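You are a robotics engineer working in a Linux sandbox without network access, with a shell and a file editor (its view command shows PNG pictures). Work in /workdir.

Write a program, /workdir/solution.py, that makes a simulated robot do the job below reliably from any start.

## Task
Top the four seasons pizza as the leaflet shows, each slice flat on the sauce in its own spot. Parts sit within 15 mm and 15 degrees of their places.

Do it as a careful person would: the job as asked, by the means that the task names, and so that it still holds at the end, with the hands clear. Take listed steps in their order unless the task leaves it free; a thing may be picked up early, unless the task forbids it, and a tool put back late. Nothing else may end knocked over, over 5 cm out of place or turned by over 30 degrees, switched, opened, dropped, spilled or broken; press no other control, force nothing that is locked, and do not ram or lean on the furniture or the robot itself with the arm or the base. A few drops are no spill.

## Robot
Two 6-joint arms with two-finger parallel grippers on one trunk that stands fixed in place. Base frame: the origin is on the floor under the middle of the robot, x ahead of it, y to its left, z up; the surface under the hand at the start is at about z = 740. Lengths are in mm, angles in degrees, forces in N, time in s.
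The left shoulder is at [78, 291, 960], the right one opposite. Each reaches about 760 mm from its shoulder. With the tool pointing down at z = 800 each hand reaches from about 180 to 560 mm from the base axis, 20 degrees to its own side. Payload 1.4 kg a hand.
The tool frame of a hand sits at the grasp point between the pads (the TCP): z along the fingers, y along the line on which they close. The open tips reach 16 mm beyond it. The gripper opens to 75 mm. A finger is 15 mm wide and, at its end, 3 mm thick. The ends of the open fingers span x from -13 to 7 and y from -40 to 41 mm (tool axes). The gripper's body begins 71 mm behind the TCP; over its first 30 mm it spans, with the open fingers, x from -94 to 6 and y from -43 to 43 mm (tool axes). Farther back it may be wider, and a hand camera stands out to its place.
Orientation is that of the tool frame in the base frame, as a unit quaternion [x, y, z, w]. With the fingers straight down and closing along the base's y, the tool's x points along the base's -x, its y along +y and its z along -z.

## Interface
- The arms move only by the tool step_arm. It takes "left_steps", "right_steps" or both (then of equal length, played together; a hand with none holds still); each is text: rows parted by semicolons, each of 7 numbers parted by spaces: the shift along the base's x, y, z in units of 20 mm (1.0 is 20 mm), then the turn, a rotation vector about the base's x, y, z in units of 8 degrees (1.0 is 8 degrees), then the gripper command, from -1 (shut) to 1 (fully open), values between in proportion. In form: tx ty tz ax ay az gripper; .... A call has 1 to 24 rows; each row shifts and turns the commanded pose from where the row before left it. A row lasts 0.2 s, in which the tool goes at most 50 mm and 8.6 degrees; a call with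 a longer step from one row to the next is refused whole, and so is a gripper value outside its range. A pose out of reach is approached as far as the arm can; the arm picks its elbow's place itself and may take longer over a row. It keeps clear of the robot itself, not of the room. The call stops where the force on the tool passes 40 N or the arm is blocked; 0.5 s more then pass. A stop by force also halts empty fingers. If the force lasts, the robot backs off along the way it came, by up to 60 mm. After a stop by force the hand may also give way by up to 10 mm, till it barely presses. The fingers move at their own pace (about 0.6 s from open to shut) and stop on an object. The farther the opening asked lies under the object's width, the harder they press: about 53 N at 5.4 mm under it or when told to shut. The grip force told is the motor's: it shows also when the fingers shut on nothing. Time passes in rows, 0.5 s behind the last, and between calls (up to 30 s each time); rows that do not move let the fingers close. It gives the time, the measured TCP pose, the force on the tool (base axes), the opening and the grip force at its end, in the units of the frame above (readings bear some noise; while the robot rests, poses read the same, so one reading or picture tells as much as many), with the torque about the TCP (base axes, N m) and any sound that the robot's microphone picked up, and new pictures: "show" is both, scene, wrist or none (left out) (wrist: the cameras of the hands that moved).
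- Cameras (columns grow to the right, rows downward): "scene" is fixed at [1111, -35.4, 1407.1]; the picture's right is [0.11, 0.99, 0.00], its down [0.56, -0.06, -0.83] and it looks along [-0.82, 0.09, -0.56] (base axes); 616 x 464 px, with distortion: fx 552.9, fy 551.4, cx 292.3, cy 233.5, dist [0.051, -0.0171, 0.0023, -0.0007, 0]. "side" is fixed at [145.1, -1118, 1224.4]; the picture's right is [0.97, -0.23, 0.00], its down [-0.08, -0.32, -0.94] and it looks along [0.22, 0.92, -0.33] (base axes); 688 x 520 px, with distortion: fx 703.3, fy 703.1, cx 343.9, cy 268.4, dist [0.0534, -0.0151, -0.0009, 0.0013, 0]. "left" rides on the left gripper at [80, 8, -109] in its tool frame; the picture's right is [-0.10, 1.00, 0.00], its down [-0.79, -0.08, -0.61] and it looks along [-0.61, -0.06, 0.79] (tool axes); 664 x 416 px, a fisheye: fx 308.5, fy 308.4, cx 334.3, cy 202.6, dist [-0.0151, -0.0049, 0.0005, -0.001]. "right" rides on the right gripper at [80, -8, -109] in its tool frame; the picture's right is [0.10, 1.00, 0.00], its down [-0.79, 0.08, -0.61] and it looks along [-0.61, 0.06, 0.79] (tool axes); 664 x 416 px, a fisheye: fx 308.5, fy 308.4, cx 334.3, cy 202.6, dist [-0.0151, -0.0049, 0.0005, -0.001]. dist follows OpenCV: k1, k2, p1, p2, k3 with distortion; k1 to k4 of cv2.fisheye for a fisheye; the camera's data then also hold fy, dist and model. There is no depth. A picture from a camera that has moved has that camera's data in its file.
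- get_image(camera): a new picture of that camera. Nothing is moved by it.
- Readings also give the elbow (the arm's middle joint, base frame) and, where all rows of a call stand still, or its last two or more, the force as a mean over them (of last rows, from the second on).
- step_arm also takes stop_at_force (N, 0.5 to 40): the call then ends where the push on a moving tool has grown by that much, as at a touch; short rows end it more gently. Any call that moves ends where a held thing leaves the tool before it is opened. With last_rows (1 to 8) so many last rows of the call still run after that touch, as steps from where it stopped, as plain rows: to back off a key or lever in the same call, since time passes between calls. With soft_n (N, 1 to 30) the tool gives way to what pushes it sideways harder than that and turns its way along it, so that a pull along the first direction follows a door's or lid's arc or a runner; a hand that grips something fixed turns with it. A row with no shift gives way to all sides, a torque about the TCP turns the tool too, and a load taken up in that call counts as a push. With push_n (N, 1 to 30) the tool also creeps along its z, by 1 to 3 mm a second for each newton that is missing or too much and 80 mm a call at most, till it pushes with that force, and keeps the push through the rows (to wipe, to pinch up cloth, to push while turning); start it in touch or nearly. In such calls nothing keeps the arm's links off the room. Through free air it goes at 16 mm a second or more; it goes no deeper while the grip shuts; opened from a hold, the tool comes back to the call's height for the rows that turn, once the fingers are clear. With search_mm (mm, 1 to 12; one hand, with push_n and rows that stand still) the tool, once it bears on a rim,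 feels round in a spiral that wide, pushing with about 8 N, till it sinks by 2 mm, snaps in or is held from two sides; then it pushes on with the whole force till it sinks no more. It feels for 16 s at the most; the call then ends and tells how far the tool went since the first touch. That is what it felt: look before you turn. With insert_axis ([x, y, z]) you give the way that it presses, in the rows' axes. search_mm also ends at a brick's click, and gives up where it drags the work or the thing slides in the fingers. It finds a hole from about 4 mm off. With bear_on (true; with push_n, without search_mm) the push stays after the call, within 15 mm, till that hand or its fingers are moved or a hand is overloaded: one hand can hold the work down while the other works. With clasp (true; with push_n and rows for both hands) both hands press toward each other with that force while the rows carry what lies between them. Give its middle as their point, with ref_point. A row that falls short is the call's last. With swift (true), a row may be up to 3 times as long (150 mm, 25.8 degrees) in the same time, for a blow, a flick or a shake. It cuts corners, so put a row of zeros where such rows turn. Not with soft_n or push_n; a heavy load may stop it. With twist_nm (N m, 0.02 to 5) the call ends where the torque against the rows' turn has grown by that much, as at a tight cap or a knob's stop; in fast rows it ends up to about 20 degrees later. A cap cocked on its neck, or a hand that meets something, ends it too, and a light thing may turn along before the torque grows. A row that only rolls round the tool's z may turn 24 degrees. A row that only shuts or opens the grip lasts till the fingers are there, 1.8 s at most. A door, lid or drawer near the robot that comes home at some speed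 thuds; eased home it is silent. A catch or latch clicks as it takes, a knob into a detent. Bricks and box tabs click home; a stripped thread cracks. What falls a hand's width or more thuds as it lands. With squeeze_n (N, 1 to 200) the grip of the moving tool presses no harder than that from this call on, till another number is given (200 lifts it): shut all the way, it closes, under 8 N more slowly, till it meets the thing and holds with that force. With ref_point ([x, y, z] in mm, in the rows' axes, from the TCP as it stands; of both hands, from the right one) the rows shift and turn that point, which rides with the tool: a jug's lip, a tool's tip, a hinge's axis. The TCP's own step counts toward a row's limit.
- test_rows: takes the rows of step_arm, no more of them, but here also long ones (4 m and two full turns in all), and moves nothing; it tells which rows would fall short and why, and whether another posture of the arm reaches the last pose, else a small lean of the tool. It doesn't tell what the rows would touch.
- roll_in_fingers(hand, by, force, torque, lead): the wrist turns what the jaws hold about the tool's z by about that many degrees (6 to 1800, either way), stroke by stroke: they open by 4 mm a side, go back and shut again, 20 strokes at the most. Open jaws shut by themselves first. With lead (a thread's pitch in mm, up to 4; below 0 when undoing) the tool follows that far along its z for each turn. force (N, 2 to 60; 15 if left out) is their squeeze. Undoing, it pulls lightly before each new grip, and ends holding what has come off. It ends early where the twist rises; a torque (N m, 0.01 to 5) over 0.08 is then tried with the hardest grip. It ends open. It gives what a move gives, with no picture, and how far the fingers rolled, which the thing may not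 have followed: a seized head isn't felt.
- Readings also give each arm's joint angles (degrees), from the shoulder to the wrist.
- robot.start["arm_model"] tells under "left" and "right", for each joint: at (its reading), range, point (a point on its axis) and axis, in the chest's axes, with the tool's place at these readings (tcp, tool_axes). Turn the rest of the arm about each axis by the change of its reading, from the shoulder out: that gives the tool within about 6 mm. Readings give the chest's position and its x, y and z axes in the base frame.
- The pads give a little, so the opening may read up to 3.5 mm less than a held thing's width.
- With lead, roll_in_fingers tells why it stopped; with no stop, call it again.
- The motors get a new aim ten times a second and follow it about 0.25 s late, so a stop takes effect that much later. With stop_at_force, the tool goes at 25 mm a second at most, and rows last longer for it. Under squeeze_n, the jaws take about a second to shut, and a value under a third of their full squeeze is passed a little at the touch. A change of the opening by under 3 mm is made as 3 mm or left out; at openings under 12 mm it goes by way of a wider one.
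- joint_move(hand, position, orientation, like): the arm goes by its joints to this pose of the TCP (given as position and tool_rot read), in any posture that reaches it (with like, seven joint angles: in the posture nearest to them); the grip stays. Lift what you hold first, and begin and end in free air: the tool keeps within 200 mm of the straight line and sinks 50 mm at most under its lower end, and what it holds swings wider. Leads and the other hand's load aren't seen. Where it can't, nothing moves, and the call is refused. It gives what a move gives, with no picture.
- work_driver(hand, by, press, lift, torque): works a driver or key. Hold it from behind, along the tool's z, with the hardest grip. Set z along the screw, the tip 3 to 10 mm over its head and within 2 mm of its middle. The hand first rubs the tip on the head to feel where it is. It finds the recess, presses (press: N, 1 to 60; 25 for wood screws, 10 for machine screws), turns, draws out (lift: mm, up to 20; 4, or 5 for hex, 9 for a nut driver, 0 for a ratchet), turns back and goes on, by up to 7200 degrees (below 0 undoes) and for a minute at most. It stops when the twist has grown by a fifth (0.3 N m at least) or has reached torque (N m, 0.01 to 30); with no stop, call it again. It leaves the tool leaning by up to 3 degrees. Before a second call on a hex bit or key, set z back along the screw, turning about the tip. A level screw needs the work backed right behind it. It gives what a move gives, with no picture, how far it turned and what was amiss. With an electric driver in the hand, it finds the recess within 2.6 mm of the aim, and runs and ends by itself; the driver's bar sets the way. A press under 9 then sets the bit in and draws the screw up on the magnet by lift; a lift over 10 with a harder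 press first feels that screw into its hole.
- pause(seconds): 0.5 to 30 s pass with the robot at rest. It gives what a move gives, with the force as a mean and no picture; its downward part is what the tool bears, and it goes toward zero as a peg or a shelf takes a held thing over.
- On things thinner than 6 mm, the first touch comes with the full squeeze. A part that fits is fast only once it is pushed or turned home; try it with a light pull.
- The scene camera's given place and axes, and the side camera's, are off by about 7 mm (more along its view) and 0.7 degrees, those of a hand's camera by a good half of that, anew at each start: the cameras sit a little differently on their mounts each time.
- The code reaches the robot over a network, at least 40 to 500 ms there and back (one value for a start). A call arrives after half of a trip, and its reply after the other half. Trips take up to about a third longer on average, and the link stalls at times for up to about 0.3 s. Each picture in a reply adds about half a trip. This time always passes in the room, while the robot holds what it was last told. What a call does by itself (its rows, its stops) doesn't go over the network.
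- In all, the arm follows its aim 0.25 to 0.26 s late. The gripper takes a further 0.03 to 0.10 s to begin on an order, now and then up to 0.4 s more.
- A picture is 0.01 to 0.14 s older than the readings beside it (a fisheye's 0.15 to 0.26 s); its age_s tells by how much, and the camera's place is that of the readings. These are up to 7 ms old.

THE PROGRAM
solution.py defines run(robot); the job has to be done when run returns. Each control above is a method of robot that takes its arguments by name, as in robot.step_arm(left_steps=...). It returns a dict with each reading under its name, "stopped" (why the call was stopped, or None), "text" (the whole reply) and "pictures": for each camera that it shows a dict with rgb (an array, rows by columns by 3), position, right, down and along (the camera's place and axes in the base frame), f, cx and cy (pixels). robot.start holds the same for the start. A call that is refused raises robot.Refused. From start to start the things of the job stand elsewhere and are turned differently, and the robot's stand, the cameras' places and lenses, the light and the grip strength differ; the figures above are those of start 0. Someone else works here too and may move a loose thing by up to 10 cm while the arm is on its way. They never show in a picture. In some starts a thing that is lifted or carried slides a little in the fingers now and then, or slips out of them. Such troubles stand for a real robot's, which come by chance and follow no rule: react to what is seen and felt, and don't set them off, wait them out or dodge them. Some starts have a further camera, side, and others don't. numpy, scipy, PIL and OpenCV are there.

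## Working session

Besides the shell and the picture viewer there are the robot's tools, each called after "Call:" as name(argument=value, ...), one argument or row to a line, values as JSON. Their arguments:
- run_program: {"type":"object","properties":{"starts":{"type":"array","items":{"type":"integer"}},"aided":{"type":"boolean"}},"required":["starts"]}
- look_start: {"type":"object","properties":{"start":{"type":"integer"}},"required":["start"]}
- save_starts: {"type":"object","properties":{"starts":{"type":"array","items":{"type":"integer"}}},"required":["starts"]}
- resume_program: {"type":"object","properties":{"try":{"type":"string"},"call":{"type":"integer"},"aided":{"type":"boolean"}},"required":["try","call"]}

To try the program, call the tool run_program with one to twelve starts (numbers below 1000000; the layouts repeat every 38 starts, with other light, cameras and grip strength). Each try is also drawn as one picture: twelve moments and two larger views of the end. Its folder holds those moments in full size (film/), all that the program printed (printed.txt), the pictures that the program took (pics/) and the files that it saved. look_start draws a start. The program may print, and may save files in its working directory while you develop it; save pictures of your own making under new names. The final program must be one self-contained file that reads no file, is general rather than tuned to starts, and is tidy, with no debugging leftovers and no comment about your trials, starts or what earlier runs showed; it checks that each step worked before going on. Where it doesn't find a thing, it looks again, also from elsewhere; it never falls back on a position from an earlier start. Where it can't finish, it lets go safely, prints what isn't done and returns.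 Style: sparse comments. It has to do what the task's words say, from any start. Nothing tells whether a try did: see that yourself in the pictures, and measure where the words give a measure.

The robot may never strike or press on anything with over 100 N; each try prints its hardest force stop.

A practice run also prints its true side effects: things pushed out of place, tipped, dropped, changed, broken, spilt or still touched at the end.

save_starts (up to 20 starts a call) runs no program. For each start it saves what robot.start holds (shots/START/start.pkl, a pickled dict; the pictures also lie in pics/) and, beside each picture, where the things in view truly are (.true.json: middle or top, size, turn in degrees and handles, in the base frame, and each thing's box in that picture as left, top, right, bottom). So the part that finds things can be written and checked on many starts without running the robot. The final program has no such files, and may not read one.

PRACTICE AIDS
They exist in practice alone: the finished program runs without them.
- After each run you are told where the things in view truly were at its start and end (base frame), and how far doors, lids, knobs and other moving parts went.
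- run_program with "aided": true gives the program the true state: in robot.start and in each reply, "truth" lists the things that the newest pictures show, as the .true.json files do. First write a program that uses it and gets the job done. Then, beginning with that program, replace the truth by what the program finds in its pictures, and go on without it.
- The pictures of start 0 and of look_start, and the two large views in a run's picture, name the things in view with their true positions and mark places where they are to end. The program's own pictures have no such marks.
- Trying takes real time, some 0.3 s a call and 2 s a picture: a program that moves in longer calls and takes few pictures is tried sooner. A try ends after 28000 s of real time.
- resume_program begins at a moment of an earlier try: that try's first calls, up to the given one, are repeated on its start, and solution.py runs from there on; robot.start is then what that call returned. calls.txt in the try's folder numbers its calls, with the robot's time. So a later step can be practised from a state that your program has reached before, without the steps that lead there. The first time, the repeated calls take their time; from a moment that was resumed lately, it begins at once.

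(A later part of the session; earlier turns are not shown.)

```bash
cd /workdir; cat src/a_geom.py src/b_arm.py src/c_view.py
```

```text
"""Tops the four seasons pizza as the leaflet shows.  Lengths in mm, base frame."""
import contextlib
import functools
import itertools

import cv2
import numpy as np
from scipy.linalg import block_diag
from scipy.optimize import lsq_linear
from scipy.spatial.transform import Rotation

UP = np.array([0.0, 0.0, 1.0])


def polar(radius, degrees):
    a = np.radians(degrees)
    return np.stack([radius * np.cos(a), radius * np.sin(a)], axis=-1)


def bearing(v):
    return np.degrees(np.arctan2(v[..., 1], v[..., 0]))


def wrap(degrees):
    return (degrees + 180.0) % 360.0 - 180.0


def turned(points, degrees):
    c, s = polar(1.0, degrees)
    return np.asarray(points) @ np.array([[c, s], [-s, c]])


def lifted(xy, z):
    xy = np.asarray(xy, float)
    return np.concatenate([xy, np.broadcast_to(z, xy.shape[:-1])[..., None]], axis=-1)


def square(half, step):
    ticks = step * np.arange(-int(half / step), int(half / step) + 1)
    return np.stack(np.meshgrid(ticks, ticks, indexing="ij"), axis=-1)


def norm(v):
    return np.linalg.norm(v, axis=-1)


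def unit(v):
    return v / np.maximum(norm(v), 1e-9)[..., None]


def spin(vector):
    return cv2.Rodrigues(np.asarray(vector, float))[0]


def spin_of(matrix):
    return Rotation.from_matrix(matrix).as_rotvec()


def moved(pose, step):
    """The pose shifted by step[:3] and turned in place by step[3:] degrees."""
    return pose[0] + step[:3], spin(np.radians(step[3:])) @ pose[1]


def carry(lever):
    """Takes a body's small shift and turn to those of a point `lever` away on it."""
    matrix = np.eye(6)
    matrix[:3, 3:] = np.radians(np.cross(np.eye(3), lever)).T
    return matrix


def step_between(old, new):
    return np.r_[new[0] - old[0], np.degrees(spin_of(new[1] @ np.linalg.inv(old[1])))]


def joined(outer, inner):
    return outer[0] + outer[1] @ inner[0], outer[1] @ inner[1]


def inverted(pose):
    return -pose[0] @ pose[1], pose[1].T


def placed(pose, points):
    return pose[0] + np.asarray(points) @ pose[1].T


def attitude(yaw, pitch):
    """Tool axes with a level closing line, heading `yaw`, fingers `pitch` ahead of straight down."""
    return spin(UP * np.radians(yaw)) @ spin([0, -np.radians(pitch), 0]) @ np.diag([-1.0, 1.0, -1.0])


class Arm:
    """Kinematics of one arm: as its motors read, and as it truly stands."""

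    # Mean and spread of: joint zeros, sag, backlash, tool shift and turn, base shift and turn,
    # and what is left over in the present posture.
    ERROR_MEAN = np.r_[[0] * 6, 0, .05, .05, .04, .04, 0, -.12, 0, 0, -.02, -.06, -.05,
                       0, 0, -3, [0] * 3, 0, 0, -3, 0, -.8, 0, [0] * 6]
    ERROR_SPREAD = np.r_[.5, .6, .6, 3, 2.5, 3.5, 0, [.05] * 4, 0, [.04] * 6,
                         [1.5] * 3, [.4] * 3, 12, 6, 5, [.5] * 3, [.6] * 3, [.1] * 3]
    LINK_KG = np.array([0, 1.4, 1.0, 0.5, 0.4, 0.7])
    WEIGHTS = np.repeat([1, 3.5], 3)  # of a millimetre and a degree

    def __init__(self, start, side):
        model = start["arm_model"][side]
        chest, axes = np.array(start["chest position"]), np.array(start["chest axes"])
        self.joints = [i for i, (low, high) in enumerate(model["range"]) if high > low]
        self.rest = np.radians(model["at"])[self.joints]
        self.limits = np.radians(model["range"])[self.joints]
        self.points = np.array(model["point"])[self.joints] @ axes + chest
        self.axes = unit(np.array(model["axis"])[self.joints] @ axes)
        self.tcp = np.array(model["tcp"]) @ axes + chest
        self.tool = Rotation.from_matrix((np.array(model["tool_axes"]) @ axes).T).as_matrix()
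        self.foot = self.points[0]

    def forward(self, q):
        R, t, points, axes = np.eye(3), np.zeros(3), [], []
        for point, axis, angle in zip(self.points, self.axes, q - self.rest):
            points.append(R @ point + t)
            axes.append(R @ axis)
            R = R @ spin(axis * angle)
            t = points[-1] - R @ point
        return R @ self.tcp + t, R @ self.tool, np.array(points), np.array(axes)

    def slopes(self, q):
        """The tool's shift and turn for a degree of each joint."""
        t, _, points, axes = self.forward(q)
        return np.vstack([np.radians(np.cross(axes, t - points).T), axes.T])

    @staticmethod
    def sticking(q):
        """Degrees by which friction makes the joints trail their aim."""
        return np.array([0.17, 0.24 + 0.27 * q[1], 0.26, 0.22, 0.18, 0.2])

    def trailing(self, q, step):
        """As much of a step from the tool to its command as friction can account for."""
        slopes, most = self.slopes(q), self.sticking(q) + 0.15
        return slopes @ lsq_linear(slopes * self.WEIGHTS[:, None], step * self.WEIGHTS, (-most, most), "bvls").x

    def true_pose(self, q, slack, errors):
        """The tool's pose at these readings; `slack` is the way each joint last turned."""
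        zeros, sag, play, at_tool, at_base, rest = errors.reshape(6, 6)
        t, R, points, axes = self.forward(q)
        middles = np.vstack([(points[:3] + points[1:4]) / 2, points[4:], t + R @ [-44, 0, -100]])
        levers = (middles[None] - points[:, None]) @ np.cross(np.eye(3), -0.00981 * UP)
        torques = np.triu(np.einsum("jki,ji->jk", levers, axes)) @ self.LINK_KG
        t, R = self.forward(q + np.radians(zeros + sag * torques + play * slack))[:2]
        lean = spin(np.radians(at_base[3:]))
        t = lean @ (t + R @ at_tool[:3] - self.foot) + self.foot + at_base[:3] + rest[:3]
        return t, spin(np.radians(rest[3:])) @ lean @ R @ spin(np.radians(at_tool[3:]))

    def inverse(self, goal, slack, errors, margin):
        """Readings that truly give a pose, with the elbow bent and off the limits, or None."""
        low, high = self.limits.T + np.radians([[margin], [-margin]])
        low[2] = np.radians(23 + 3 * margin)
        heading = bearing(goal[0] - self.foot)
        roll = wrap(bearing(goal[1][:, 1]) - 90 - heading)
        q = np.radians([heading * self.axes[0, 2], 40, 70, 50, 90, roll * self.axes[5, 2]])
        nearest = np.inf
        for count in range(25):
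            q = np.clip(q, low, high)
            miss = step_between(self.true_pose(q, slack, errors), goal) * self.WEIGHTS
            if norm(miss) < 0.3:
                return q
            if count > 4 and norm(miss) > 0.9 * nearest:
                return None
            nearest = norm(miss)
            J = np.degrees(self.slopes(q)) * self.WEIGHTS[:, None]
            step = np.linalg.solve(J.T @ J + 25 * np.eye(6), J.T @ miss)
            q = q + step * min(1.0, 0.5 / abs(step).max())
        return None


# A finger's corners in tool axes, y counted outward from its pad.
NEAR_TIP, FAR_TIP = np.array([7.4, 2.05, 13.35]), np.array([-5.3, 0.0, 16.6])
KNEE, SHOULDER = np.array([8.5, 6.2, -14.7]), np.array([8.7, 20.7, -50.0])
FAR_EDGE = np.array([-48.2, 0.0, -45.0])
PAD = np.array([1.0, 0.0, 10.0])
# The camera's middle and the corners of the gripper's body, and the room they need from the trunk.
BULGES = np.array([[87, 0, -119], [6, 43, -71], [6, -43, -71], [-94, 43, -71], [-94, -43, -71]])
BULGE_ROOM = np.array([42, 32, 32, 32, 32])


def eye_of(view, pose):
    return placed(inverted(pose), view.pose[0])


def aside(view, sighted, pose):
    """How far a pose lies from the line of sight to another."""
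    return norm(np.cross(pose[0] - view.pose[0], unit(sighted[0] - view.pose[0])))


def tints(rgb):
    """Log colour: red over green, blue over green, and brightness."""
    log = np.log(rgb + 6)
    return log[..., 0] - log[..., 1], log[..., 2] - log[..., 1], log.mean(-1)


class View:
    """A picture of a hand's fisheye camera, which stands at `pose`."""

    def __init__(self, picture, pose, gains=1.0):
        self.pose = pose
        self.focal = np.array([picture["f"], picture["fy"]])
        self.middle = np.array([picture["cx"], picture["cy"]])
        self.lens = np.r_[np.array(picture["dist"], float)[::-1], 1.0]
        self.rgb = (picture["rgb"] * gains).astype(np.float32)
        rows, columns = np.indices(self.rgb.shape[:2])
        inside = np.hypot(columns - self.middle[0], rows - self.middle[1]) < 1.02 * self.focal[0]
        self.free = np.pad(inside[3:-3, 3:-3], 3).astype(np.uint8)

    def project(self, points):
        c = (points - self.pose[0]) @ self.pose[1]
        across = np.maximum(norm(c[..., :2]), 1e-9)
        angle = np.minimum(np.arctan2(across, c[..., 2]), 1.5)
        radius = angle * np.polyval(self.lens, angle ** 2)
        return c[..., :2] * (radius / across)[..., None] * self.focal + self.middle

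    def sample(self, pixels, image=None):
        image = self.rgb if image is None else image
        grid = np.asarray(pixels, np.float32)
        shape = grid.shape[:-1]
        values = cv2.remap(image, grid.reshape(-1, shape[-1], 2), None, cv2.INTER_LINEAR)
        return values.reshape(shape + image.shape[2:])

    def shows(self, pixels):
        return self.sample(pixels, self.free) > 0

    def cover(self, points, border=2):
        hull = cv2.convexHull(self.project(points).round().astype(np.int32))
        cv2.fillConvexPoly(self.free, hull, 0)
        cv2.polylines(self.free, [hull], True, 0, 2 * border)

    @contextlib.contextmanager
    def without(self, hulls):
        free = self.free.copy()
        for hull in hulls:
            self.cover(hull)
        yield
        self.free = free

    def cover_gripper(self, tool, opening):
        tip = [NEAR_TIP, NEAR_TIP * [1, 0, 1], FAR_TIP, KNEE, FAR_EDGE]
        root = [KNEE, SHOULDER, [9, 28, -62], [9, 28, -75], [-66, 0, -70], FAR_EDGE]
        for part in (tip, root):
            for side in (1, -1):
                self.cover(placed(tool, (np.array(part) + [0, opening / 2, 0]) * [1, side, 1]))
        self.free[int(self.project(placed(tool, [9, 0, -56]))[1]):] = 0

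    def from_above(self, middle, z, half, step=1.0):
        """The level plane z round `middle`: its points, their colours, and which are in sight."""
        points = middle + square(half, step)
        pixels = self.project(lifted(points, z))
        return points, self.sample(pixels), self.shows(pixels)

    def white_balance(self, middle, z):
        """Gains that make the commonest grey of a level plane neutral."""
        _, colours, seen = self.from_above(middle, z, 300, 6)
        tint, grey = np.stack(tints(colours[seen])[:2], axis=-1), np.zeros(2)
        for radius in (0.3, 0.2, 0.1, 0.06, 0.04):
            alike = tint[norm(tint - grey) < radius]
            grey = np.median(alike, axis=0) if len(alike) else grey
        return np.exp([-grey[0], 0, -grey[1]])

    def edges(self, points, tangents, falling, reach):
        """Where `falling` of the colours drops most steeply across an outline.

        Gives the pixels, the outward normals there, and how far each can be trusted (0 to 1).
        """
        pixels = self.project(points)
        along = unit(self.project(points + 0.1 * tangents) - pixels)
        normals = np.c_[-along[:, 1], along[:, 0]]
        offsets = np.arange(-reach - 2, reach + 2.1, 0.5)
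        lines = pixels[:, None] + offsets[:, None] * normals[:, None]
        colours = (self.sample(lines + 0.7 * along[:, None]) + self.sample(lines - 0.7 * along[:, None])) / 2
        level = falling(colours)
        drop = level[:, :-4] - level[:, 4:]
        before = level[:, :5].max(1, keepdims=True) - np.c_[level[:, :1], level[:, :-5]]
        k = (drop / (1 + np.maximum(before / 25, 0) ** 2)).argmax(1)
        i, last = np.arange(len(k)), drop.shape[1] - 2
        for _ in range(4):
            k = np.clip(k, 1, last)
            k += np.stack([drop[i, k - 1], drop[i, k], drop[i, k + 1]]).argmax(0) - 1
        peaked = (k >= 1) & (k <= last)
        k = np.clip(k, 1, last)
        a, b, c = drop[i, k - 1], drop[i, k], drop[i, k + 1]
        offset = offsets[k + 2] + 0.25 * np.clip((a - c) / np.minimum(a - 2 * b + c, -1e-6), -2, 2)
        found = pixels + offset[:, None] * normals
        return found, normals, np.clip(b / 10 - 0.3, 0, 1) * peaked * self.shows(found)


class Fit:
    """The pose at which a shape's outline best matches a picture, searched from a guess."""

    def __init__(self, view, shape, guess, spread, reaches=(7, 4, 3, 2)):
        self.pose = guess
        prior = np.diag(1 / np.square(spread))
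        for reach in reaches:
            local, found, normals, trust = shape.match(view, self.pose, reach)

            def misses(pose):
                return ((view.project(placed(pose, local)) - found) * normals).sum(1)

            miss = misses(self.pose)
            J = np.array([misses(moved(self.pose, d)) - miss for d in 0.01 * np.eye(6)]).T * 100
            step, away = np.zeros(6), step_between(guess, self.pose)
            for scale in np.geomspace(reach, reach / 4, 5):
                weight = trust / (1 + ((miss + J @ step) / scale) ** 2) / shape.blur ** 2
                self.information = J.T * weight @ J
                step = -np.linalg.solve(self.information + prior, J.T @ (weight * miss) + prior @ away)
            self.pose = moved(self.pose, step)
        miss = miss + J @ step
        self.pull = J.T @ (weight * miss)
        in_sight = view.shows(view.project(placed(self.pose, local)))
        self.sight = in_sight.mean()
        self.support = ((abs(miss) < 1) * np.minimum(2 * trust, 1)).sum() / max(in_sight.sum(), 1)


class Outlined:
    """A shape known by `points` on its outline, their `tangents`, and what is `falling` across it."""

    blur = 0.5

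    def outline(self, eye):
        return self.points, self.tangents

    def match(self, view, pose, reach):
        points, tangents = self.outline(eye_of(view, pose))
        return points, *view.edges(placed(pose, points), tangents @ pose[1].T, self.falling(view, pose), reach)


class Fingers(Outlined):
    def __init__(self, opening):
        pad_tip = NEAR_TIP * [1, 0, 1]
        runs = [(pad_tip, NEAR_TIP, .4, .6, 3), (NEAR_TIP, KNEE, .08, .92, 12),
                (KNEE, SHOULDER, .08, .85, 10), (FAR_TIP, pad_tip, .3, .7, 3),
                (FAR_EDGE, FAR_TIP, .3, .95, 12)]
        points = np.vstack([a + np.linspace(low, high, n)[:, None] * (b - a) for a, b, low, high, n in runs])
        tangents = np.vstack([[unit(a - b)] * n for a, b, _, _, n in runs])
        points[:, 1] += opening / 2
        self.points = np.vstack([points, points * [1, -1, 1]])
        self.tangents = np.vstack([tangents, tangents * [-1, 1, -1]])

    def falling(self, view, pose):
        return lambda colours: -colours.mean(-1)

    def locate(self, view):
        """Their pose in a view whose camera stands at its nominal place in tool axes."""
        pixels = view.project(self.points)
        along = unit(view.project(self.points + 0.1 * self.tangents) - pixels)
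        out = 4 * np.c_[-along[:, 1], along[:, 0]]
        shifts = np.mgrid[-16:17:1.5, -16:17:1.5, -8:9:8].reshape(3, -1).T @ view.pose[1].T
        pixels = view.project(self.points + shifts[:, None])
        contrast = tints(view.sample(pixels + out))[2] - tints(view.sample(pixels - out))[2]
        shift = shifts[np.clip(contrast, -0.3, 0.4).sum(1).argmax()]
        return Fit(view, self, (shift, np.eye(3)), [6, 6, 6, .3, .3, .3], (8, 5, 3, 2, 2))
```

```bash
cd /workdir; cat src/d_shapes.py
```

```text
TABLE, TRAY, BOARD_TOP, SAUCE = 740.0, 744.0, 753.0, 761.0
SINK = 1.0  # of a slice into the sauce
CLEAR = 792.0  # fingertips at this height carry a slice over the crust and the toppings
LOOSE = (8, 8, 8, 5, 5, 15)  # how far a fit may stray from its guess: shift and turn
WORK_AREA = np.array([[165, -520], [780, 640]])
TRUNK_EDGE = np.array([150.0, 840.0])  # x and z


def ring_kernel(inner, outer, step):
    radii = norm(square(outer, step))
    kernel = ((radii >= inner) & (radii <= outer)).astype(np.float32)
    return kernel / kernel.sum()


def filtered(image, kernel):
    return cv2.filter2D(image.astype(np.float32), -1, kernel, borderType=cv2.BORDER_CONSTANT)


def peaks(score, least):
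    """Rows and columns of the local maxima, the highest first."""
    score = score.astype(np.float32)
    rows, columns = np.nonzero((score > least) & (score == cv2.dilate(score, np.ones((13, 13)))))
    order = np.argsort(-score[rows, columns])
    return rows[order], columns[order]


def mean_over(image, seen, kernel):
    """The kernel's mean of the pixels in sight, and their share."""
    share = filtered(seen, kernel)
    return filtered(image * seen[..., None], kernel) / np.maximum(share, 1e-3)[..., None], share


class Disc(Outlined):
    """A round thing known by its size and tint. Its frame sits in the middle of its face."""

    turns = (0,)
    within, beyond = 0.85, 1.5
    least_sight, least_support = 0.5, 0.65
    turn_doubt, sight_range, rise = (2.0, 2.0, 100.0), 450, 0
    channels = np.eye(3, dtype=np.float32)

    def __init__(self, name, radius, face, height, red, blue):
        self.name, self.radius, self.face, self.height = name, radius, face, height
        self.red, self.blue = red, blue
        self.core, self.halo = face - 2, radius + 4
        angles = np.arange(0, 360, 7.5)
        self.footprint = polar(radius, np.arange(0, 360, 5))
        self.points, self.tangents = lifted(polar(face, angles), 0), lifted(polar(1, angles + 90), 0)

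    def distance(self, xy):
        return norm(xy) - self.radius

    def colour(self, view, pose, scale):
        """The usual colour along the outline, drawn at this scale."""
        pixels = view.project(placed(pose, self.outline(eye_of(view, pose))[0] * [scale, scale, 1]))
        colours = view.sample(pixels)[view.shows(pixels)]
        return np.median(colours, axis=0) if len(colours) else np.zeros(3)

    def falling(self, view, pose):
        face = self.colour(view, pose, self.within)
        return lambda colours: -norm(colours - face)

    def tinted(self, face):
        red, blue, _ = tints(face)
        return (red > self.red[0]) & (red < self.red[1]) & (blue > self.blue[0]) & (blue < self.blue[1])

    def contrast(self, log_face, log_ground):
        return norm((log_face - log_ground) @ self.channels)

    def stands_out(self, view, pose):
        face, ground = (self.colour(view, pose, scale) for scale in (self.within, self.beyond))
        return self.tinted(face) * self.contrast(np.log(face + 6), np.log(ground + 6))

    def looks_right(self, view, pose):
        return self.stands_out(view, pose) > 0.1

    def patches(self, view, middle, z, span):
        """Places near `middle` with an even patch of this size and tint, the clearest first."""
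        step = max(1.5, self.face / 25)
        points, colours, seen = view.from_above(middle, z, span + self.halo, step)
        log = np.log(colours + 6)
        squares = norm(log @ self.channels) ** 2
        means, share = mean_over(np.dstack([log, squares]), seen, ring_kernel(0, self.core, step))
        face = means[..., :3]
        mottle = np.sqrt(abs(means[..., 3] - norm(face @ self.channels) ** 2))
        smooth, known = mean_over(log, seen, ring_kernel(0, 1.5 * step, step))
        near = (norm(points - middle) < span) & (norm(points - view.pose[0][:2]) < 1.6 * (view.pose[0][2] - z))
        i, j = np.nonzero(self.tinted(np.exp(face) - 6) & (share > 0.5) & near)
        di, dj = polar(self.halo / step, np.arange(0, 360, 30)[:, None]).round().astype(int).transpose(2, 0, 1)
        around = np.clip(i + di, 0, len(log) - 1), np.clip(j + dj, 0, len(log) - 1)
        known = known[around] > 0.9
        contrast = np.sort(np.where(known, self.contrast(face[i, j], smooth[around]), 0.25), axis=0)
        score = np.zeros(seen.shape, np.float32)
        score[i, j] = (contrast[1:6].mean(0) - 0.5 * mottle[i, j]) * (known.sum(0) > 5)
        return points[peaks(score, 0.04)]

    def align(self, view, pose, span=10):
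        """The shift and turn of a rough pose that give the most contrast along the outline."""
        falling = self.falling(view, pose)
        shifts = lifted(square(span, 2).reshape(-1, 2), 0)
        choices = []
        for turn in self.turns:
            trial = moved(pose, np.r_[0, 0, 0, turn * UP])
            points, tangents = self.outline(eye_of(view, trial))
            inner, outer = (view.project(placed(trial, points + side * np.cross(tangents, UP)) + shifts[:, None])
                            for side in (-2, 2))
            drop = np.clip(falling(view.sample(inner)) - falling(view.sample(outer)), -40, 40)
            score = (drop * view.shows(inner) * view.shows(outer)).sum(1)
            choices.append((score.max(), (trial[0] + shifts[score.argmax()], trial[1])))
        return max(choices, key=lambda choice: choice[0])[1]

    def measure(self, view, guess, spread=LOOSE, reaches=(7, 4, 3, 2)):
        """The fit from a close guess, or None if the picture doesn't bear it out."""
        fit = Fit(view, self, guess, spread, reaches)
        good = fit.sight > self.least_sight and fit.support > self.least_support
        return fit if good and self.looks_right(view, fit.pose) else None

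    def bias(self, view, pose):
        """Covariance of the errors that all points of an outline share."""
        ray = pose[0] - view.pose[0]
        pixel = self.blur * norm(ray) / view.focal[0]
        shift = (0.6 * pixel) ** 2 * (np.eye(3) + np.outer(ray, ray) / self.face ** 2)
        return block_diag(shift, np.diag(np.square(self.turn_doubt)))

    def search(self, view, middle, z, span, tries=4):
        for place in self.patches(view, middle, z, span)[:tries]:
            fit = self.measure(view, self.align(view, (lifted(place, z), np.eye(3))))
            if fit:
                yield fit


class Pale(Disc):
    def contrast(self, log_face, log_ground):
        return (log_face - log_ground)[..., :2].mean(-1)


class Seeds:
    """The five seed chambers in a tomato's face."""

    blur = 0.4
    YELLOW = np.array([-0.2, 1.0, -0.8], np.float32)
    CHAMBER, TURNS = np.array([10.15, 0]), np.arange(0, 360, 72)

    def __init__(self):
        seeds = [-0.5, 2.4], [-0.5, -2.4], [1.8, 0]
        self.template = np.float32(sum(np.exp(-norm(square(5.5, 0.25) - seed) ** 2 / 2.5) for seed in seeds))
        self.grids = lifted([turned(self.CHAMBER + square(9, 0.25), turn) for turn in self.TURNS], 0)
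        self.points = lifted(polar(self.CHAMBER[0], np.repeat(self.TURNS, 2)), 0)

    def match(self, view, pose, reach):
        found, scores = [], []
        for pixels in view.project(placed(pose, self.grids)):
            score = cv2.matchTemplate(view.sample(pixels) @ self.YELLOW, self.template, cv2.TM_CCOEFF_NORMED)
            row, column = np.add(np.unravel_index(score.argmax(), score.shape), len(self.template) // 2)
            found += [pixels[row, column]] * 2
            scores += [score.max()] * 2
        trust = np.clip((np.array(scores) - 0.4) / 0.3, 0, 1) * view.shows(found)
        return self.points, np.array(found), np.tile(np.eye(2), (5, 1)), trust

    def rosettes(self, view, middle, z, span):
        """Places and turns at which a ring shows five even beats of yellow."""
        points, colours, seen = view.from_above(middle, z, span + 25)
        fine, coarse = (mean_over(colours, seen, ring_kernel(0, radius, 1))[0] for radius in (3, 7))
        beats, ring = (fine - coarse) @ self.YELLOW * seen, ring_kernel(8, 13, 1)
        phases = polar(1, 5 * bearing(square(13, 1)))
        wave = np.dstack([filtered(beats, ring * phases[..., k]) for k in (0, 1)])
        score = norm(wave) * np.sqrt(2 / (filtered(beats ** 2, ring) + 1))
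        best = peaks(score * (norm(points - middle) < span), 0.5)
        return zip(points[best], bearing(wave[best]) / 5)


class Tomato(Disc):
    """Its outline is lost against the sauce, where only its seeds tell."""

    SEEDS = Seeds()

    def looks_right(self, view, pose):
        face, ground = (tints(self.colour(view, pose, scale))[0] for scale in (self.within, self.beyond))
        return super().looks_right(view, pose) and ground < min(0.35, face - 0.15)

    def by_seeds(self, view, pose, span, spread, tries):
        for place, turn in list(self.SEEDS.rosettes(view, pose[0][:2], pose[0][2], span))[:tries]:
            turn = wrap(5 * (turn - bearing(pose[1][:, 0]))) / 5
            guess = lifted(place, pose[0][2]), pose[1] @ spin(UP * np.radians(turn))
            fit = Fit(view, self.SEEDS, guess, spread, (4, 3, 3))
            if fit.sight > self.least_sight and fit.support > 0.75 and self.tinted(self.colour(view, fit.pose, 0.85)):
                yield fit

    def measure(self, view, guess, spread=LOOSE):
        return next(self.by_seeds(view, guess, 8, spread, 1), None) or super().measure(view, guess, spread)

    def search(self, view, middle, z, span, tries=4):
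        yield from self.by_seeds(view, (lifted(middle, z), np.eye(3)), min(span, 250), LOOSE, tries)
        yield from super().search(view, middle, z, span, tries)


class Olive(Disc):
    """A dark barrel, seen by its silhouette and by the black hole in its face."""

    blur = 0.8
    beyond, least_support, sight_range = 1.6, 0.55, 340
    PROFILE = np.array([[7.8, 0], [9.2, -2.5], [9.2, -8.9], [7.3, -11]])  # radius and z
    HOLE = 3.4

    def outline(self, eye):
        outward = np.cross(self.tangents, UP)
        radius, z = self.PROFILE[(self.PROFILE @ [[eye[2]] * len(outward), -outward @ eye]).argmax(0)].T
        return radius[:, None] * outward + z[:, None] * UP, self.tangents

    def falling(self, view, pose):
        ground = self.colour(view, pose, self.beyond)
        return lambda colours: np.maximum(ground - colours, 0).max(-1)

    def match(self, view, pose, reach):
        rim, tangents = self.points[::2] * self.HOLE / self.face, self.tangents[::2] @ pose[1].T
        hole = view.edges(placed(pose, rim), tangents, lambda colours: -40 * tints(colours)[2], reach)
        return [np.concatenate(pair) for pair in zip(super().match(view, pose, reach), (rim, *hole))]

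    def ring(self, view, pose, radius):
        return view.sample(view.project(placed(pose, self.points * radius / self.face)))

    def stands_out(self, view, pose):
        face = np.median(self.ring(view, pose, 5.8), axis=0)
        ground = self.colour(view, pose, self.beyond)
        return self.tinted(face) * (np.log(ground + 6) - np.log(face + 6)).max()

    def looks_right(self, view, pose):
        hole, face = (tints(self.ring(view, pose, radius))[2] for radius in (2, 5.8))
        return super().looks_right(view, pose) and hole.min() < np.percentile(face, 10) - 0.12

    def patches(self, view, middle, z, span):
        points, colours, seen = view.from_above(middle, z, span + self.halo, 1.25)
        log = np.log(colours + 6)
        log = np.dstack([log, log[..., 1] ** 2])
        (hole, _), (face, share), (ground, _) = (mean_over(log, seen, ring_kernel(*radii, 1.25))
                                                 for radii in ((0, 2.6), (4.9, 7), (11, 15)))
        mottle = np.sqrt(abs(face[..., 3] - face[..., 1] ** 2))
        score = np.minimum((face - hole)[..., 1], 0.8) + np.minimum((ground - face)[..., :3].max(-1), 0.6) - 2 * mottle
        near = (norm(points - middle) < span) & (norm(points - view.pose[0][:2]) < 3.5 * (view.pose[0][2] - z))
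        return points[peaks(score * self.tinted(np.exp(face[..., :3]) - 6) * (share > 0.7) * near, 0.15)]

    def align(self, view, pose, span=10):
        places = self.patches(view, pose[0][:2], pose[0][2], span)
        return (lifted(places[0], pose[0][2]), pose[1]) if len(places) else pose

    def measure(self, view, guess, spread=LOOSE):
        return super().measure(view, self.align(view, guess, 6), spread, (3, 3, 2, 2))


class Mushroom(Disc):
    """A half round cap toward its x, on a square stem."""

    turns = range(0, 360, 15)
    within, least_support, turn_doubt = 0.3, 0.75, (2.0, 2.0, 2.0)
    channels = np.array([[1.5, 1], [0, -1], [-1.5, 0]], np.float32)
    EDGE, STEM = -3.5, 13.0

    def __init__(self, *sizes):
        super().__init__(*sizes)
        self.core, self.halo = 8, 26
        stem, angles = self.STEM, np.linspace(-80, 80, 24)
        runs = [([0, 17], [0, 9]), ([-3, stem / 2], [-11, stem / 2]), ([-stem, 4.5], [-stem, -4.5]),
                ([-11, -stem / 2], [-3, -stem / 2]), ([0, -9], [0, -17])]
        points = np.vstack([polar(self.face, angles)] + [np.linspace(a, b, 5) for a, b in runs])
        tangents = np.vstack([polar(1, angles + 90)] + [[unit(np.subtract(b, a))] * 5 for a, b in runs])
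        self.points, self.tangents = lifted(points + [self.EDGE, 0], 0), lifted(tangents, 0)
        corners = [[-stem, stem / 2], [-stem, -stem / 2]]
        self.footprint = np.vstack([polar(self.radius, np.arange(-90, 91, 5)), corners]) + [self.EDGE, 0]

    def distance(self, xy):
        xy = xy - [self.EDGE, 0]
        cap = np.maximum(norm(xy) - self.radius, -xy[..., 0])
        return np.minimum(cap, abs(xy + [self.STEM / 2, 0]).max(-1) - self.STEM / 2)


class Wide(Disc):
    """A disc that others hide in part, found by the tint of a band inside its outline."""

    def patches(self, view, middle, z, span):
        points, colours, seen = view.from_above(middle, z, span + self.face + 15, 3.0)
        own = np.where(self.tinted(colours), 1.0, -self.against) * seen
        inner = filtered(own, ring_kernel(self.face - self.band, self.face, 3.0))
        outer = filtered(own, ring_kernel(self.face + 1, self.face + 15, 3.0))
        score = (inner - np.maximum(outer, -inner)) * (norm(points - middle) < span) * (inner > 0)
        return points[peaks(score, 0.02)][:2]


class Base(Wide):
    """The pizza base, seen by the foot of its crust, whose waves tell how it is turned."""

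    least_sight, least_support = 0.25, 0.5
    within, beyond, band, against = 0.97, 1.1, 30, 0.5
    turn_doubt, sight_range, rise = (0.3, 0.3, 0.3), 480, 9

    def __init__(self, *sizes):
        super().__init__(*sizes)
        angles = np.arange(0, 360, 3.0)
        self.points = lifted(polar(self.face + self.waves(angles), angles), 0)
        self.tangents = unit(np.roll(self.points, -1, 0) - np.roll(self.points, 1, 0))

    @staticmethod
    def waves(degrees):
        a = np.radians(degrees)
        return 0.65 * np.cos(5 * a) - 0.25 * np.cos(11 * a) + 0.42 * np.sin(11 * a)

    def distance(self, xy):
        return abs(norm(xy) - 116) - 9.5

    def outline(self, eye):
        bare = np.cross(self.tangents, UP) @ eye - self.face < 0.35 * eye[2]
        bare[::20] |= ~bare.any()
        return self.points[bare], self.tangents[bare]

    def falling(self, view, pose):
        return lambda colours: colours @ np.array([0.7, -1.5, 0.5])

    def centred(self, view, pose, span):
        return Fit(view, self, super().align(view, pose, span), [15, 15, 20, 5, 5, 0.1], (14, 9, 6, 4)).pose

    def measure(self, view, guess):
        fits = [super().measure(view, guess)]
        if not fits[0] or fits[0].support < 0.8:
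            fits.append(super().measure(view, self.centred(view, guess, 16)))
        return max(filter(None, fits), key=lambda fit: fit.support, default=None)

    def align(self, view, pose, span=10):
        pose = self.centred(view, pose, span)
        points, tangents = self.outline(eye_of(view, pose))
        angles = bearing(points)
        circle = [placed(pose, lifted(polar(self.face + more, angles), 0)) for more in (0, 1)]
        found, normals, trust = view.edges(circle[0], tangents @ pose[1].T, self.falling(view, pose), 4)
        pixels = view.project(circle[0])
        scale = ((view.project(circle[1]) - pixels) * normals).sum(1)
        turns = np.arange(0, 360, 2.0)
        misses = ((found - pixels) * normals).sum(1) - scale * self.waves(angles - turns[:, None])
        smooth = np.c_[scale, polar(scale, angles), polar(scale, 2 * angles)] * trust[:, None]
        misses = misses * trust - misses * trust @ np.linalg.pinv(smooth).T @ smooth.T
        cost = np.log1p((misses / 0.5) ** 2).sum(1)
        return moved(pose, np.r_[0, 0, 0, turns[cost.argmin()] * UP])


class Board(Wide):
    """Mostly hidden under the base, so that only an arc of it shows."""

    blur = 1.0
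    least_sight, least_support = 0.2, 0.6
    within, beyond, band, against = 0.97, 1.05, 15, 1.0

    def falling(self, view, pose):
        return lambda colours: colours[..., 0] - colours[..., 2]

    def measure(self, view, guess):
        return super().measure(view, guess, (12, 12, 6, 1, 1, 1), (10, 6, 4, 3))


BASE = Base("base", 125, 105.6, 8, (0.3, 1.6), (-0.45, 0.15))
BOARD = Board("board", 136, 136, 13, (0.15, 0.58), (-0.9, -0.2))
MOZZARELLA = Pale("mozzarella", 22.75, 22.4, 13, (-0.07, 0.15), (-0.18, 0.02))
TOMATO = Tomato("tomato", 19.75, 19.1, 11, (0.22, 1.4), (-0.55, 0.1))
MUSHROOM = Mushroom("mushroom", 20.3, 18.4, 11, (-0.02, 0.26), (-0.36, -0.04))
COURGETTE = Pale("courgette", 18, 15.5, 11, (-0.22, 0.09), (-0.7, -0.11))
OLIVE = Olive("olive", 9.95, 8.8, 11, (-0.2, 0.45), (-0.25, 0.28))

# The leaflet's steps in their order, with the places it shows: distance and bearing from the
# middle of the base, 0 degrees being up in the leaflet and straight ahead of the robot.
LEAFLET = [(MOZZARELLA, [(0, 0)]),
           (TOMATO, [(47.5, 45), (83.5, 64), (83.5, 26)]),
           (MUSHROOM, [(46.2, -46.6), (82.7, -65.1), (81.9, -26.6)]),
           (COURGETTE, [(47.5, -135), (83.5, -116), (83.5, -154)]),
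           (OLIVE, [(49.5, 135), (84, 112), (84, 135), (84, 158)])]
LEAFLET_UP = 90.0  # in the frame of the base's waves
```

```bash
cd /workdir; cat src/e_world.py
```

```text
class Thing:
    def __init__(self, shape, pose):
        self.shape, self.pose = shape, pose
        self.sightings, self.misses, self.failed_yaws = [], 0, []

    def seen_in(self, view):
        return bool(self.sightings) and self.sightings[-1][0] is view

    @property
    def xy(self):
        return self.pose[0][:2]

    @property
    def yaw(self):
        return bearing(self.pose[1][:, 0])

    @property
    def floor(self):
        return self.pose[0][2] - self.shape.height

    def distance(self, xy):
        return self.shape.distance(turned(xy - self.xy, -self.yaw))

    def hull(self):
        rim = self.shape.footprint
        return placed(self.pose, np.vstack([lifted(rim, self.shape.rise), lifted(rim, -self.shape.height)]))

    def room_to_rims(self, xy, view, middle):
        """How far points are from straight edges near the thing, such as a tray's rim."""
        blind = view.free.copy()
        cv2.fillConvexPoly(blind, cv2.convexHull(view.project(self.hull() - self.pose[0] + middle)
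                                                 .round().astype(np.int32)), 0)
        angles, offsets = np.arange(0, 360, 3), np.arange(self.shape.radius - 3, self.shape.radius + 25)
        grid = (polar(offsets, angles[:, None])[:, :, None]
                + polar(np.arange(-45, 46, 3), angles[:, None] + 90)[:, None])
        ray = middle - view.pose[0]
        foot = middle - ray / ray[2] * (middle[2] - self.pose[0][2])
        pixels = view.project(lifted(foot[:2] + grid, self.floor + 5))
        light, seen = tints(view.sample(pixels))[2], view.sample(pixels, cv2.erode(blind, np.ones((7, 7)))) > 0
        seen = seen[:, 2:] & seen[:, :-2]
        steps = np.clip(light[:, 2:] - light[:, :-2], -0.2, 0.2) * seen
        rows, columns = np.nonzero(abs(steps.sum(-1)) > 0.075 * np.maximum(seen.sum(-1), 20))
        return np.min(offsets[columns + 1] - (xy - self.xy) @ polar(1, angles[rows]).T, axis=-1, initial=30)


class World:
    """One Kalman filter over both arms' errors and the poses of all things on the table."""

    def __init__(self):
        self.errors = np.tile(Arm.ERROR_MEAN, 2)
        self.doubt = np.diag(np.tile(Arm.ERROR_SPREAD, 2) ** 2)
        self.things, self.laid, self.last_yaw = [], [], None

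    def all_of(self, shape):
        return [thing for thing in self.things if thing.shape is shape]

    @property
    def base(self):
        return next(iter(self.all_of(BASE)), None)

    def slices(self):
        return [thing for thing in self.things if not isinstance(thing.shape, Wide)]

    def toppings(self):
        """The slices that lie on the base."""
        return [thing for thing in self.slices()
                if self.base and norm(thing.xy - self.base.xy) < BASE.radius and thing.floor > BOARD_TOP]

    def room(self, xy, z, without=None):
        """How far points at height z are from the things that reach above them."""
        tall = [thing for thing in self.things if thing is not without and thing.pose[0][2] + thing.shape.rise > z]
        return np.min([np.full(xy.shape[:-1], 30.0)] + [thing.distance(xy) for thing in tall], axis=0)

    def slots(self, thing):
        return len(self.errors) + 6 * self.things.index(thing) + np.arange(6)

    def add(self, thing, spread, carrier=None):
        grown = np.eye(len(self.doubt) + 6, len(self.doubt))
        if carrier:
            grown[-6:, self.slots(carrier)] = carry(thing.pose[0] - carrier.pose[0])
        self.doubt = grown @ self.doubt @ grown.T
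        self.things.append(thing)
        self.loosen(thing, spread)

    def lay(self, shape, pose):
        self.add(Thing(shape, pose), [2.5, 2.5, 0.5, 0.7, 0.7, 4], self.base)

    def forget(self, thing):
        slots = self.slots(thing)
        self.doubt = np.delete(np.delete(self.doubt, slots, 0), slots, 1)
        self.things.remove(thing)

    def forget_base(self):
        """Drops the base, keeping in mind how the toppings lie on it."""
        if self.base:
            self.laid = [(thing.shape, joined(inverted(self.base.pose), thing.pose)) for thing in self.toppings()]
            self.last_yaw = self.base.yaw
            for thing in self.toppings() + [self.base]:
                self.forget(thing)

    def laid_on(self, pose):
        return [Thing(shape, joined(pose, offset)) for shape, offset in self.laid]

    def refit(self, view, fit):
        """Toppings hide the waves of the crust, so they and its last turn tell how the base lies."""
        def pose(turn):
            return moved(fit.pose, np.r_[0, 0, 0, (self.last_yaw + turn - bearing(fit.pose[1][:, 0])) * UP])

        def likeness(turn):
            traces = [thing.shape.stands_out(view, thing.pose) for thing in self.laid_on(pose(turn))]
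            return np.clip(traces, 0, 0.4).sum() - min(abs(turn), 25) / 40

        best = pose(max(range(-180, 180, 4), key=likeness))
        with view.without(thing.hull() for thing in self.laid_on(best)):
            return BASE.measure(view, best)

    def restore_toppings(self):
        if self.base:
            for thing in self.slices():
                if norm(thing.xy - self.base.xy) < BASE.radius + 10:
                    self.forget(thing)
            for thing in self.laid_on(self.base.pose):
                self.lay(thing.shape, thing.pose)

    def loosen(self, thing, spread):
        self.doubt[self.slots(thing), self.slots(thing)] += np.square(spread)

    def drift(self, hand, degrees):
        """What is left of an arm's error belongs to its posture, and fades as that changes."""
        kept, slots = 0.98 * np.exp(-degrees / 25), hand.slots[-6:]
        self.errors[slots] *= kept
        self.doubt[slots] *= kept
        self.doubt[:, slots] *= kept
        self.doubt[slots, slots] += (1 - kept ** 2) * Arm.ERROR_SPREAD[-6:] ** 2

    def sensitivity(self, hand, thing):
        """How the thing's pose, as the camera sees it, changes with the filter's state."""
        H = np.zeros((6, len(self.doubt)))
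        H[:, self.slots(thing)] = np.eye(6)
        H[:, hand.slots] = -carry(thing.pose[0] - hand.view.pose[0]) @ hand.camera_slopes
        return H

    def absorb(self, hand, thing, fit):
        """Takes in a sighting, unless it is too far from what was expected."""
        values, axes = np.linalg.eigh(fit.information)
        axes, values = axes.T[values > 2e-3], values[values > 2e-3]
        miss = axes @ step_between(thing.pose, fit.pose) - axes @ fit.pull / values
        noise = np.diag(1 / values) + axes @ thing.shape.bias(hand.view, fit.pose) @ axes.T
        H = axes @ self.sensitivity(hand, thing)
        S = H @ self.doubt @ H.T + noise
        if miss @ np.linalg.solve(S, miss) > 22:
            return False
        gain = np.linalg.solve(S, H @ self.doubt).T
        self.doubt -= gain @ S @ gain.T
        step = gain @ miss
        self.errors += step[:len(self.errors)]
        for other in self.things:
            other.pose = moved(other.pose, step[self.slots(other)])
        thing.sightings, thing.misses = thing.sightings[-2:] + [(hand.view, fit.pose)], 0
        hand.view.pose = joined(hand.pose(), hand.mount)
        return True

    def levels(self, shape, xy):
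        """The heights at which a face may lie there, the likeliest first, with their spread and tilt."""
        if shape is BASE:
            return [(SAUCE + 0.3, 0.8, 0.7), (SAUCE, 5, 4)]
        if shape is BOARD:
            return [(BOARD_TOP, 0.5, 0.2)]
        top, base = shape.height, self.base
        if base and norm(xy - base.xy) < BASE.face:
            return [(SAUCE - SINK + top, 0.6, 0.7), (SAUCE + top + 6, 4, 12)]
        flat = (TABLE + 2 + top, 2.5, 0.7) if shape is TOMATO else (TRAY + top, 1.0, 0.7)
        return [flat, (BOARD_TOP + top, 8, 12)]

    def admit(self, hand, thing, fit):
        ray = fit.pose[0] - hand.view.pose[0]
        near = norm(ray) < 260 or thing.shape is BASE
        for z, spread, tilt in self.levels(thing.shape, fit.pose[0][:2])[:1 + near]:
            thing.pose = (hand.view.pose[0] + ray * (z - hand.view.pose[0][2]) / ray[2],
                          spin(UP * np.radians(bearing(fit.pose[1][:, 0]))))
            self.add(thing, [30, 30, spread, tilt, tilt, 30])
            if self.absorb(hand, thing, fit) and thing.floor > TABLE - 4:
                return True
            self.forget(thing)
        return False

    def doubt_about(self, hand, thing):
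        H = self.sensitivity(hand, thing)[:3]
        return np.sqrt(np.trace(H @ self.doubt @ H.T))

    def sighting(self, hand, thing):
        """How much of a thing is in this picture, and its fit there if one is found."""
        view, shape = hand.view, thing.shape
        outline = placed(thing.pose, shape.outline(eye_of(view, thing.pose))[0])
        sight = view.shows(view.project(outline)).mean()
        if sight < shape.least_sight or norm(thing.pose[0] - view.pose[0]) > shape.sight_range:
            return 0, None
        doubt = self.doubt_about(hand, thing)
        fit = shape.measure(view, thing.pose) if doubt < 6 else None
        if not fit and (doubt < 10 or isinstance(shape, Wide)):  # else a slice may be mistaken for its neighbour
            span = 12 + 3 * doubt if isinstance(shape, Wide) else 24
            fit = next(shape.search(view, thing.xy, thing.pose[0][2], span, 2), None)
            fit = fit and (shape.measure(view, (fit.pose[0], thing.pose[1])) or fit)
        if fit and thing is not min(self.all_of(shape), key=lambda other: aside(view, fit.pose, other.pose)):
            return sight, None
        return sight, fit

    def track_base(self, hand):
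        base = self.base
        with hand.view.without(thing.hull() for thing in self.toppings()):
            sight, fit = self.sighting(hand, base)
            overhead = sight > 0.3 and norm(hand.view.pose[0][:2] - base.xy) < 190
            if fit and self.absorb(hand, base, fit) or not overhead:
                return
            if fit and norm(step_between(base.pose, fit.pose)) < 6:
                for thing in self.toppings() + [base]:
                    self.loosen(thing, [3, 3, 0.3, 0.3, 0.3, 2])
                if self.absorb(hand, base, fit):
                    return
            base.misses += 1
            if fit or base.misses > 1 or not BASE.looks_right(hand.view, base.pose):
                self.forget_base()

    def track(self, hand, thing):
        """Follows a slice. Only a clear, close look may tell that it has gone or lies otherwise."""
        sight, fit = self.sighting(hand, thing)
        distance = norm(thing.pose[0] - hand.view.pose[0])
        if fit and self.absorb(hand, thing, fit) or sight < 0.8 or distance > 320:
            return
        if not fit:
            trace = thing.shape.stands_out(hand.view, thing.pose)
            thing.misses += distance < 230 and not (trace > 0.1 and thing in self.toppings())
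            if trace < 0.04 and self.doubt_about(hand, thing) < 5 or thing.misses > bool(thing.sightings):
                self.forget(thing)
        elif distance < 230:
            self.loosen(thing, [6, 6, 0, 0, 0, 10])
            if not self.absorb(hand, thing, fit):
                self.forget(thing)
                self.admit(hand, thing, fit)

    def discover(self, hand, shape, count):
        """Looks over the whole picture for things of a kind, till `count` of them are known."""
        view, base = hand.view, self.base
        ahead = view.pose[0][:2] + 160 * unit(view.pose[1][:2, 2])
        areas = [(ahead, TRAY + shape.height, 380)]
        if shape is BASE:
            areas = [(ahead, SAUCE, 300)]
        elif shape is BOARD:
            areas = [(base.xy, BOARD_TOP, 170)]
        elif base:
            areas.append((base.xy, SAUCE + shape.height, BASE.radius))
        for middle, z, span in areas:
            if len(self.all_of(shape)) >= count:
                return
            fits = shape.search(view, middle, z, span, count + 6)
            if shape is BASE and self.laid:
                fits = filter(None, (self.refit(view, fit) for fit in fits))
            for fit in fits:
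                place = fit.pose[0]
                taken = any(aside(view, fit.pose, thing.pose) < 1.2 * shape.face + 2 * self.doubt_about(hand, thing)
                            for thing in self.all_of(shape))
                on_table = (WORK_AREA[0] < place[:2]).all() and (place[:2] < WORK_AREA[1]).all()
                plain = (fit.sight > shape.least_sight + 0.2 and fit.support > shape.least_support + 0.15
                         and norm(place - view.pose[0]) < shape.sight_range)
                if on_table and plain and not taken and len(self.all_of(shape)) < count:
                    self.admit(hand, Thing(shape, fit.pose), fit)

    def observe(self, hand):
        for thing in self.things:
            self.loosen(thing, [0.1, 0.1, 0.03, 0.02, 0.02, 0.05])
        view = hand.view
        if self.base:
            self.track_base(hand)
        if not self.base and hand.reading[0][2] > SAUCE + 65:  # from closer, too little of it shows
            self.discover(hand, BASE, 1)
            self.restore_toppings()
        for thing in sorted(self.slices(), key=lambda thing: norm(thing.pose[0] - view.pose[0])):
            self.track(hand, thing)
        if not self.base:
            return
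        for shape, places in LEAFLET:
            self.discover(hand, shape, len(places) - (hand.held is not None and hand.held.shape is shape))
        with view.without([self.base.hull()]):
            for board in self.all_of(BOARD):
                fit = self.sighting(hand, board)[1]
                if fit and not self.absorb(hand, board, fit) and fit.sight > board.shape.least_sight + 0.2:
                    self.forget(board)
            self.discover(hand, BOARD, 1)
```

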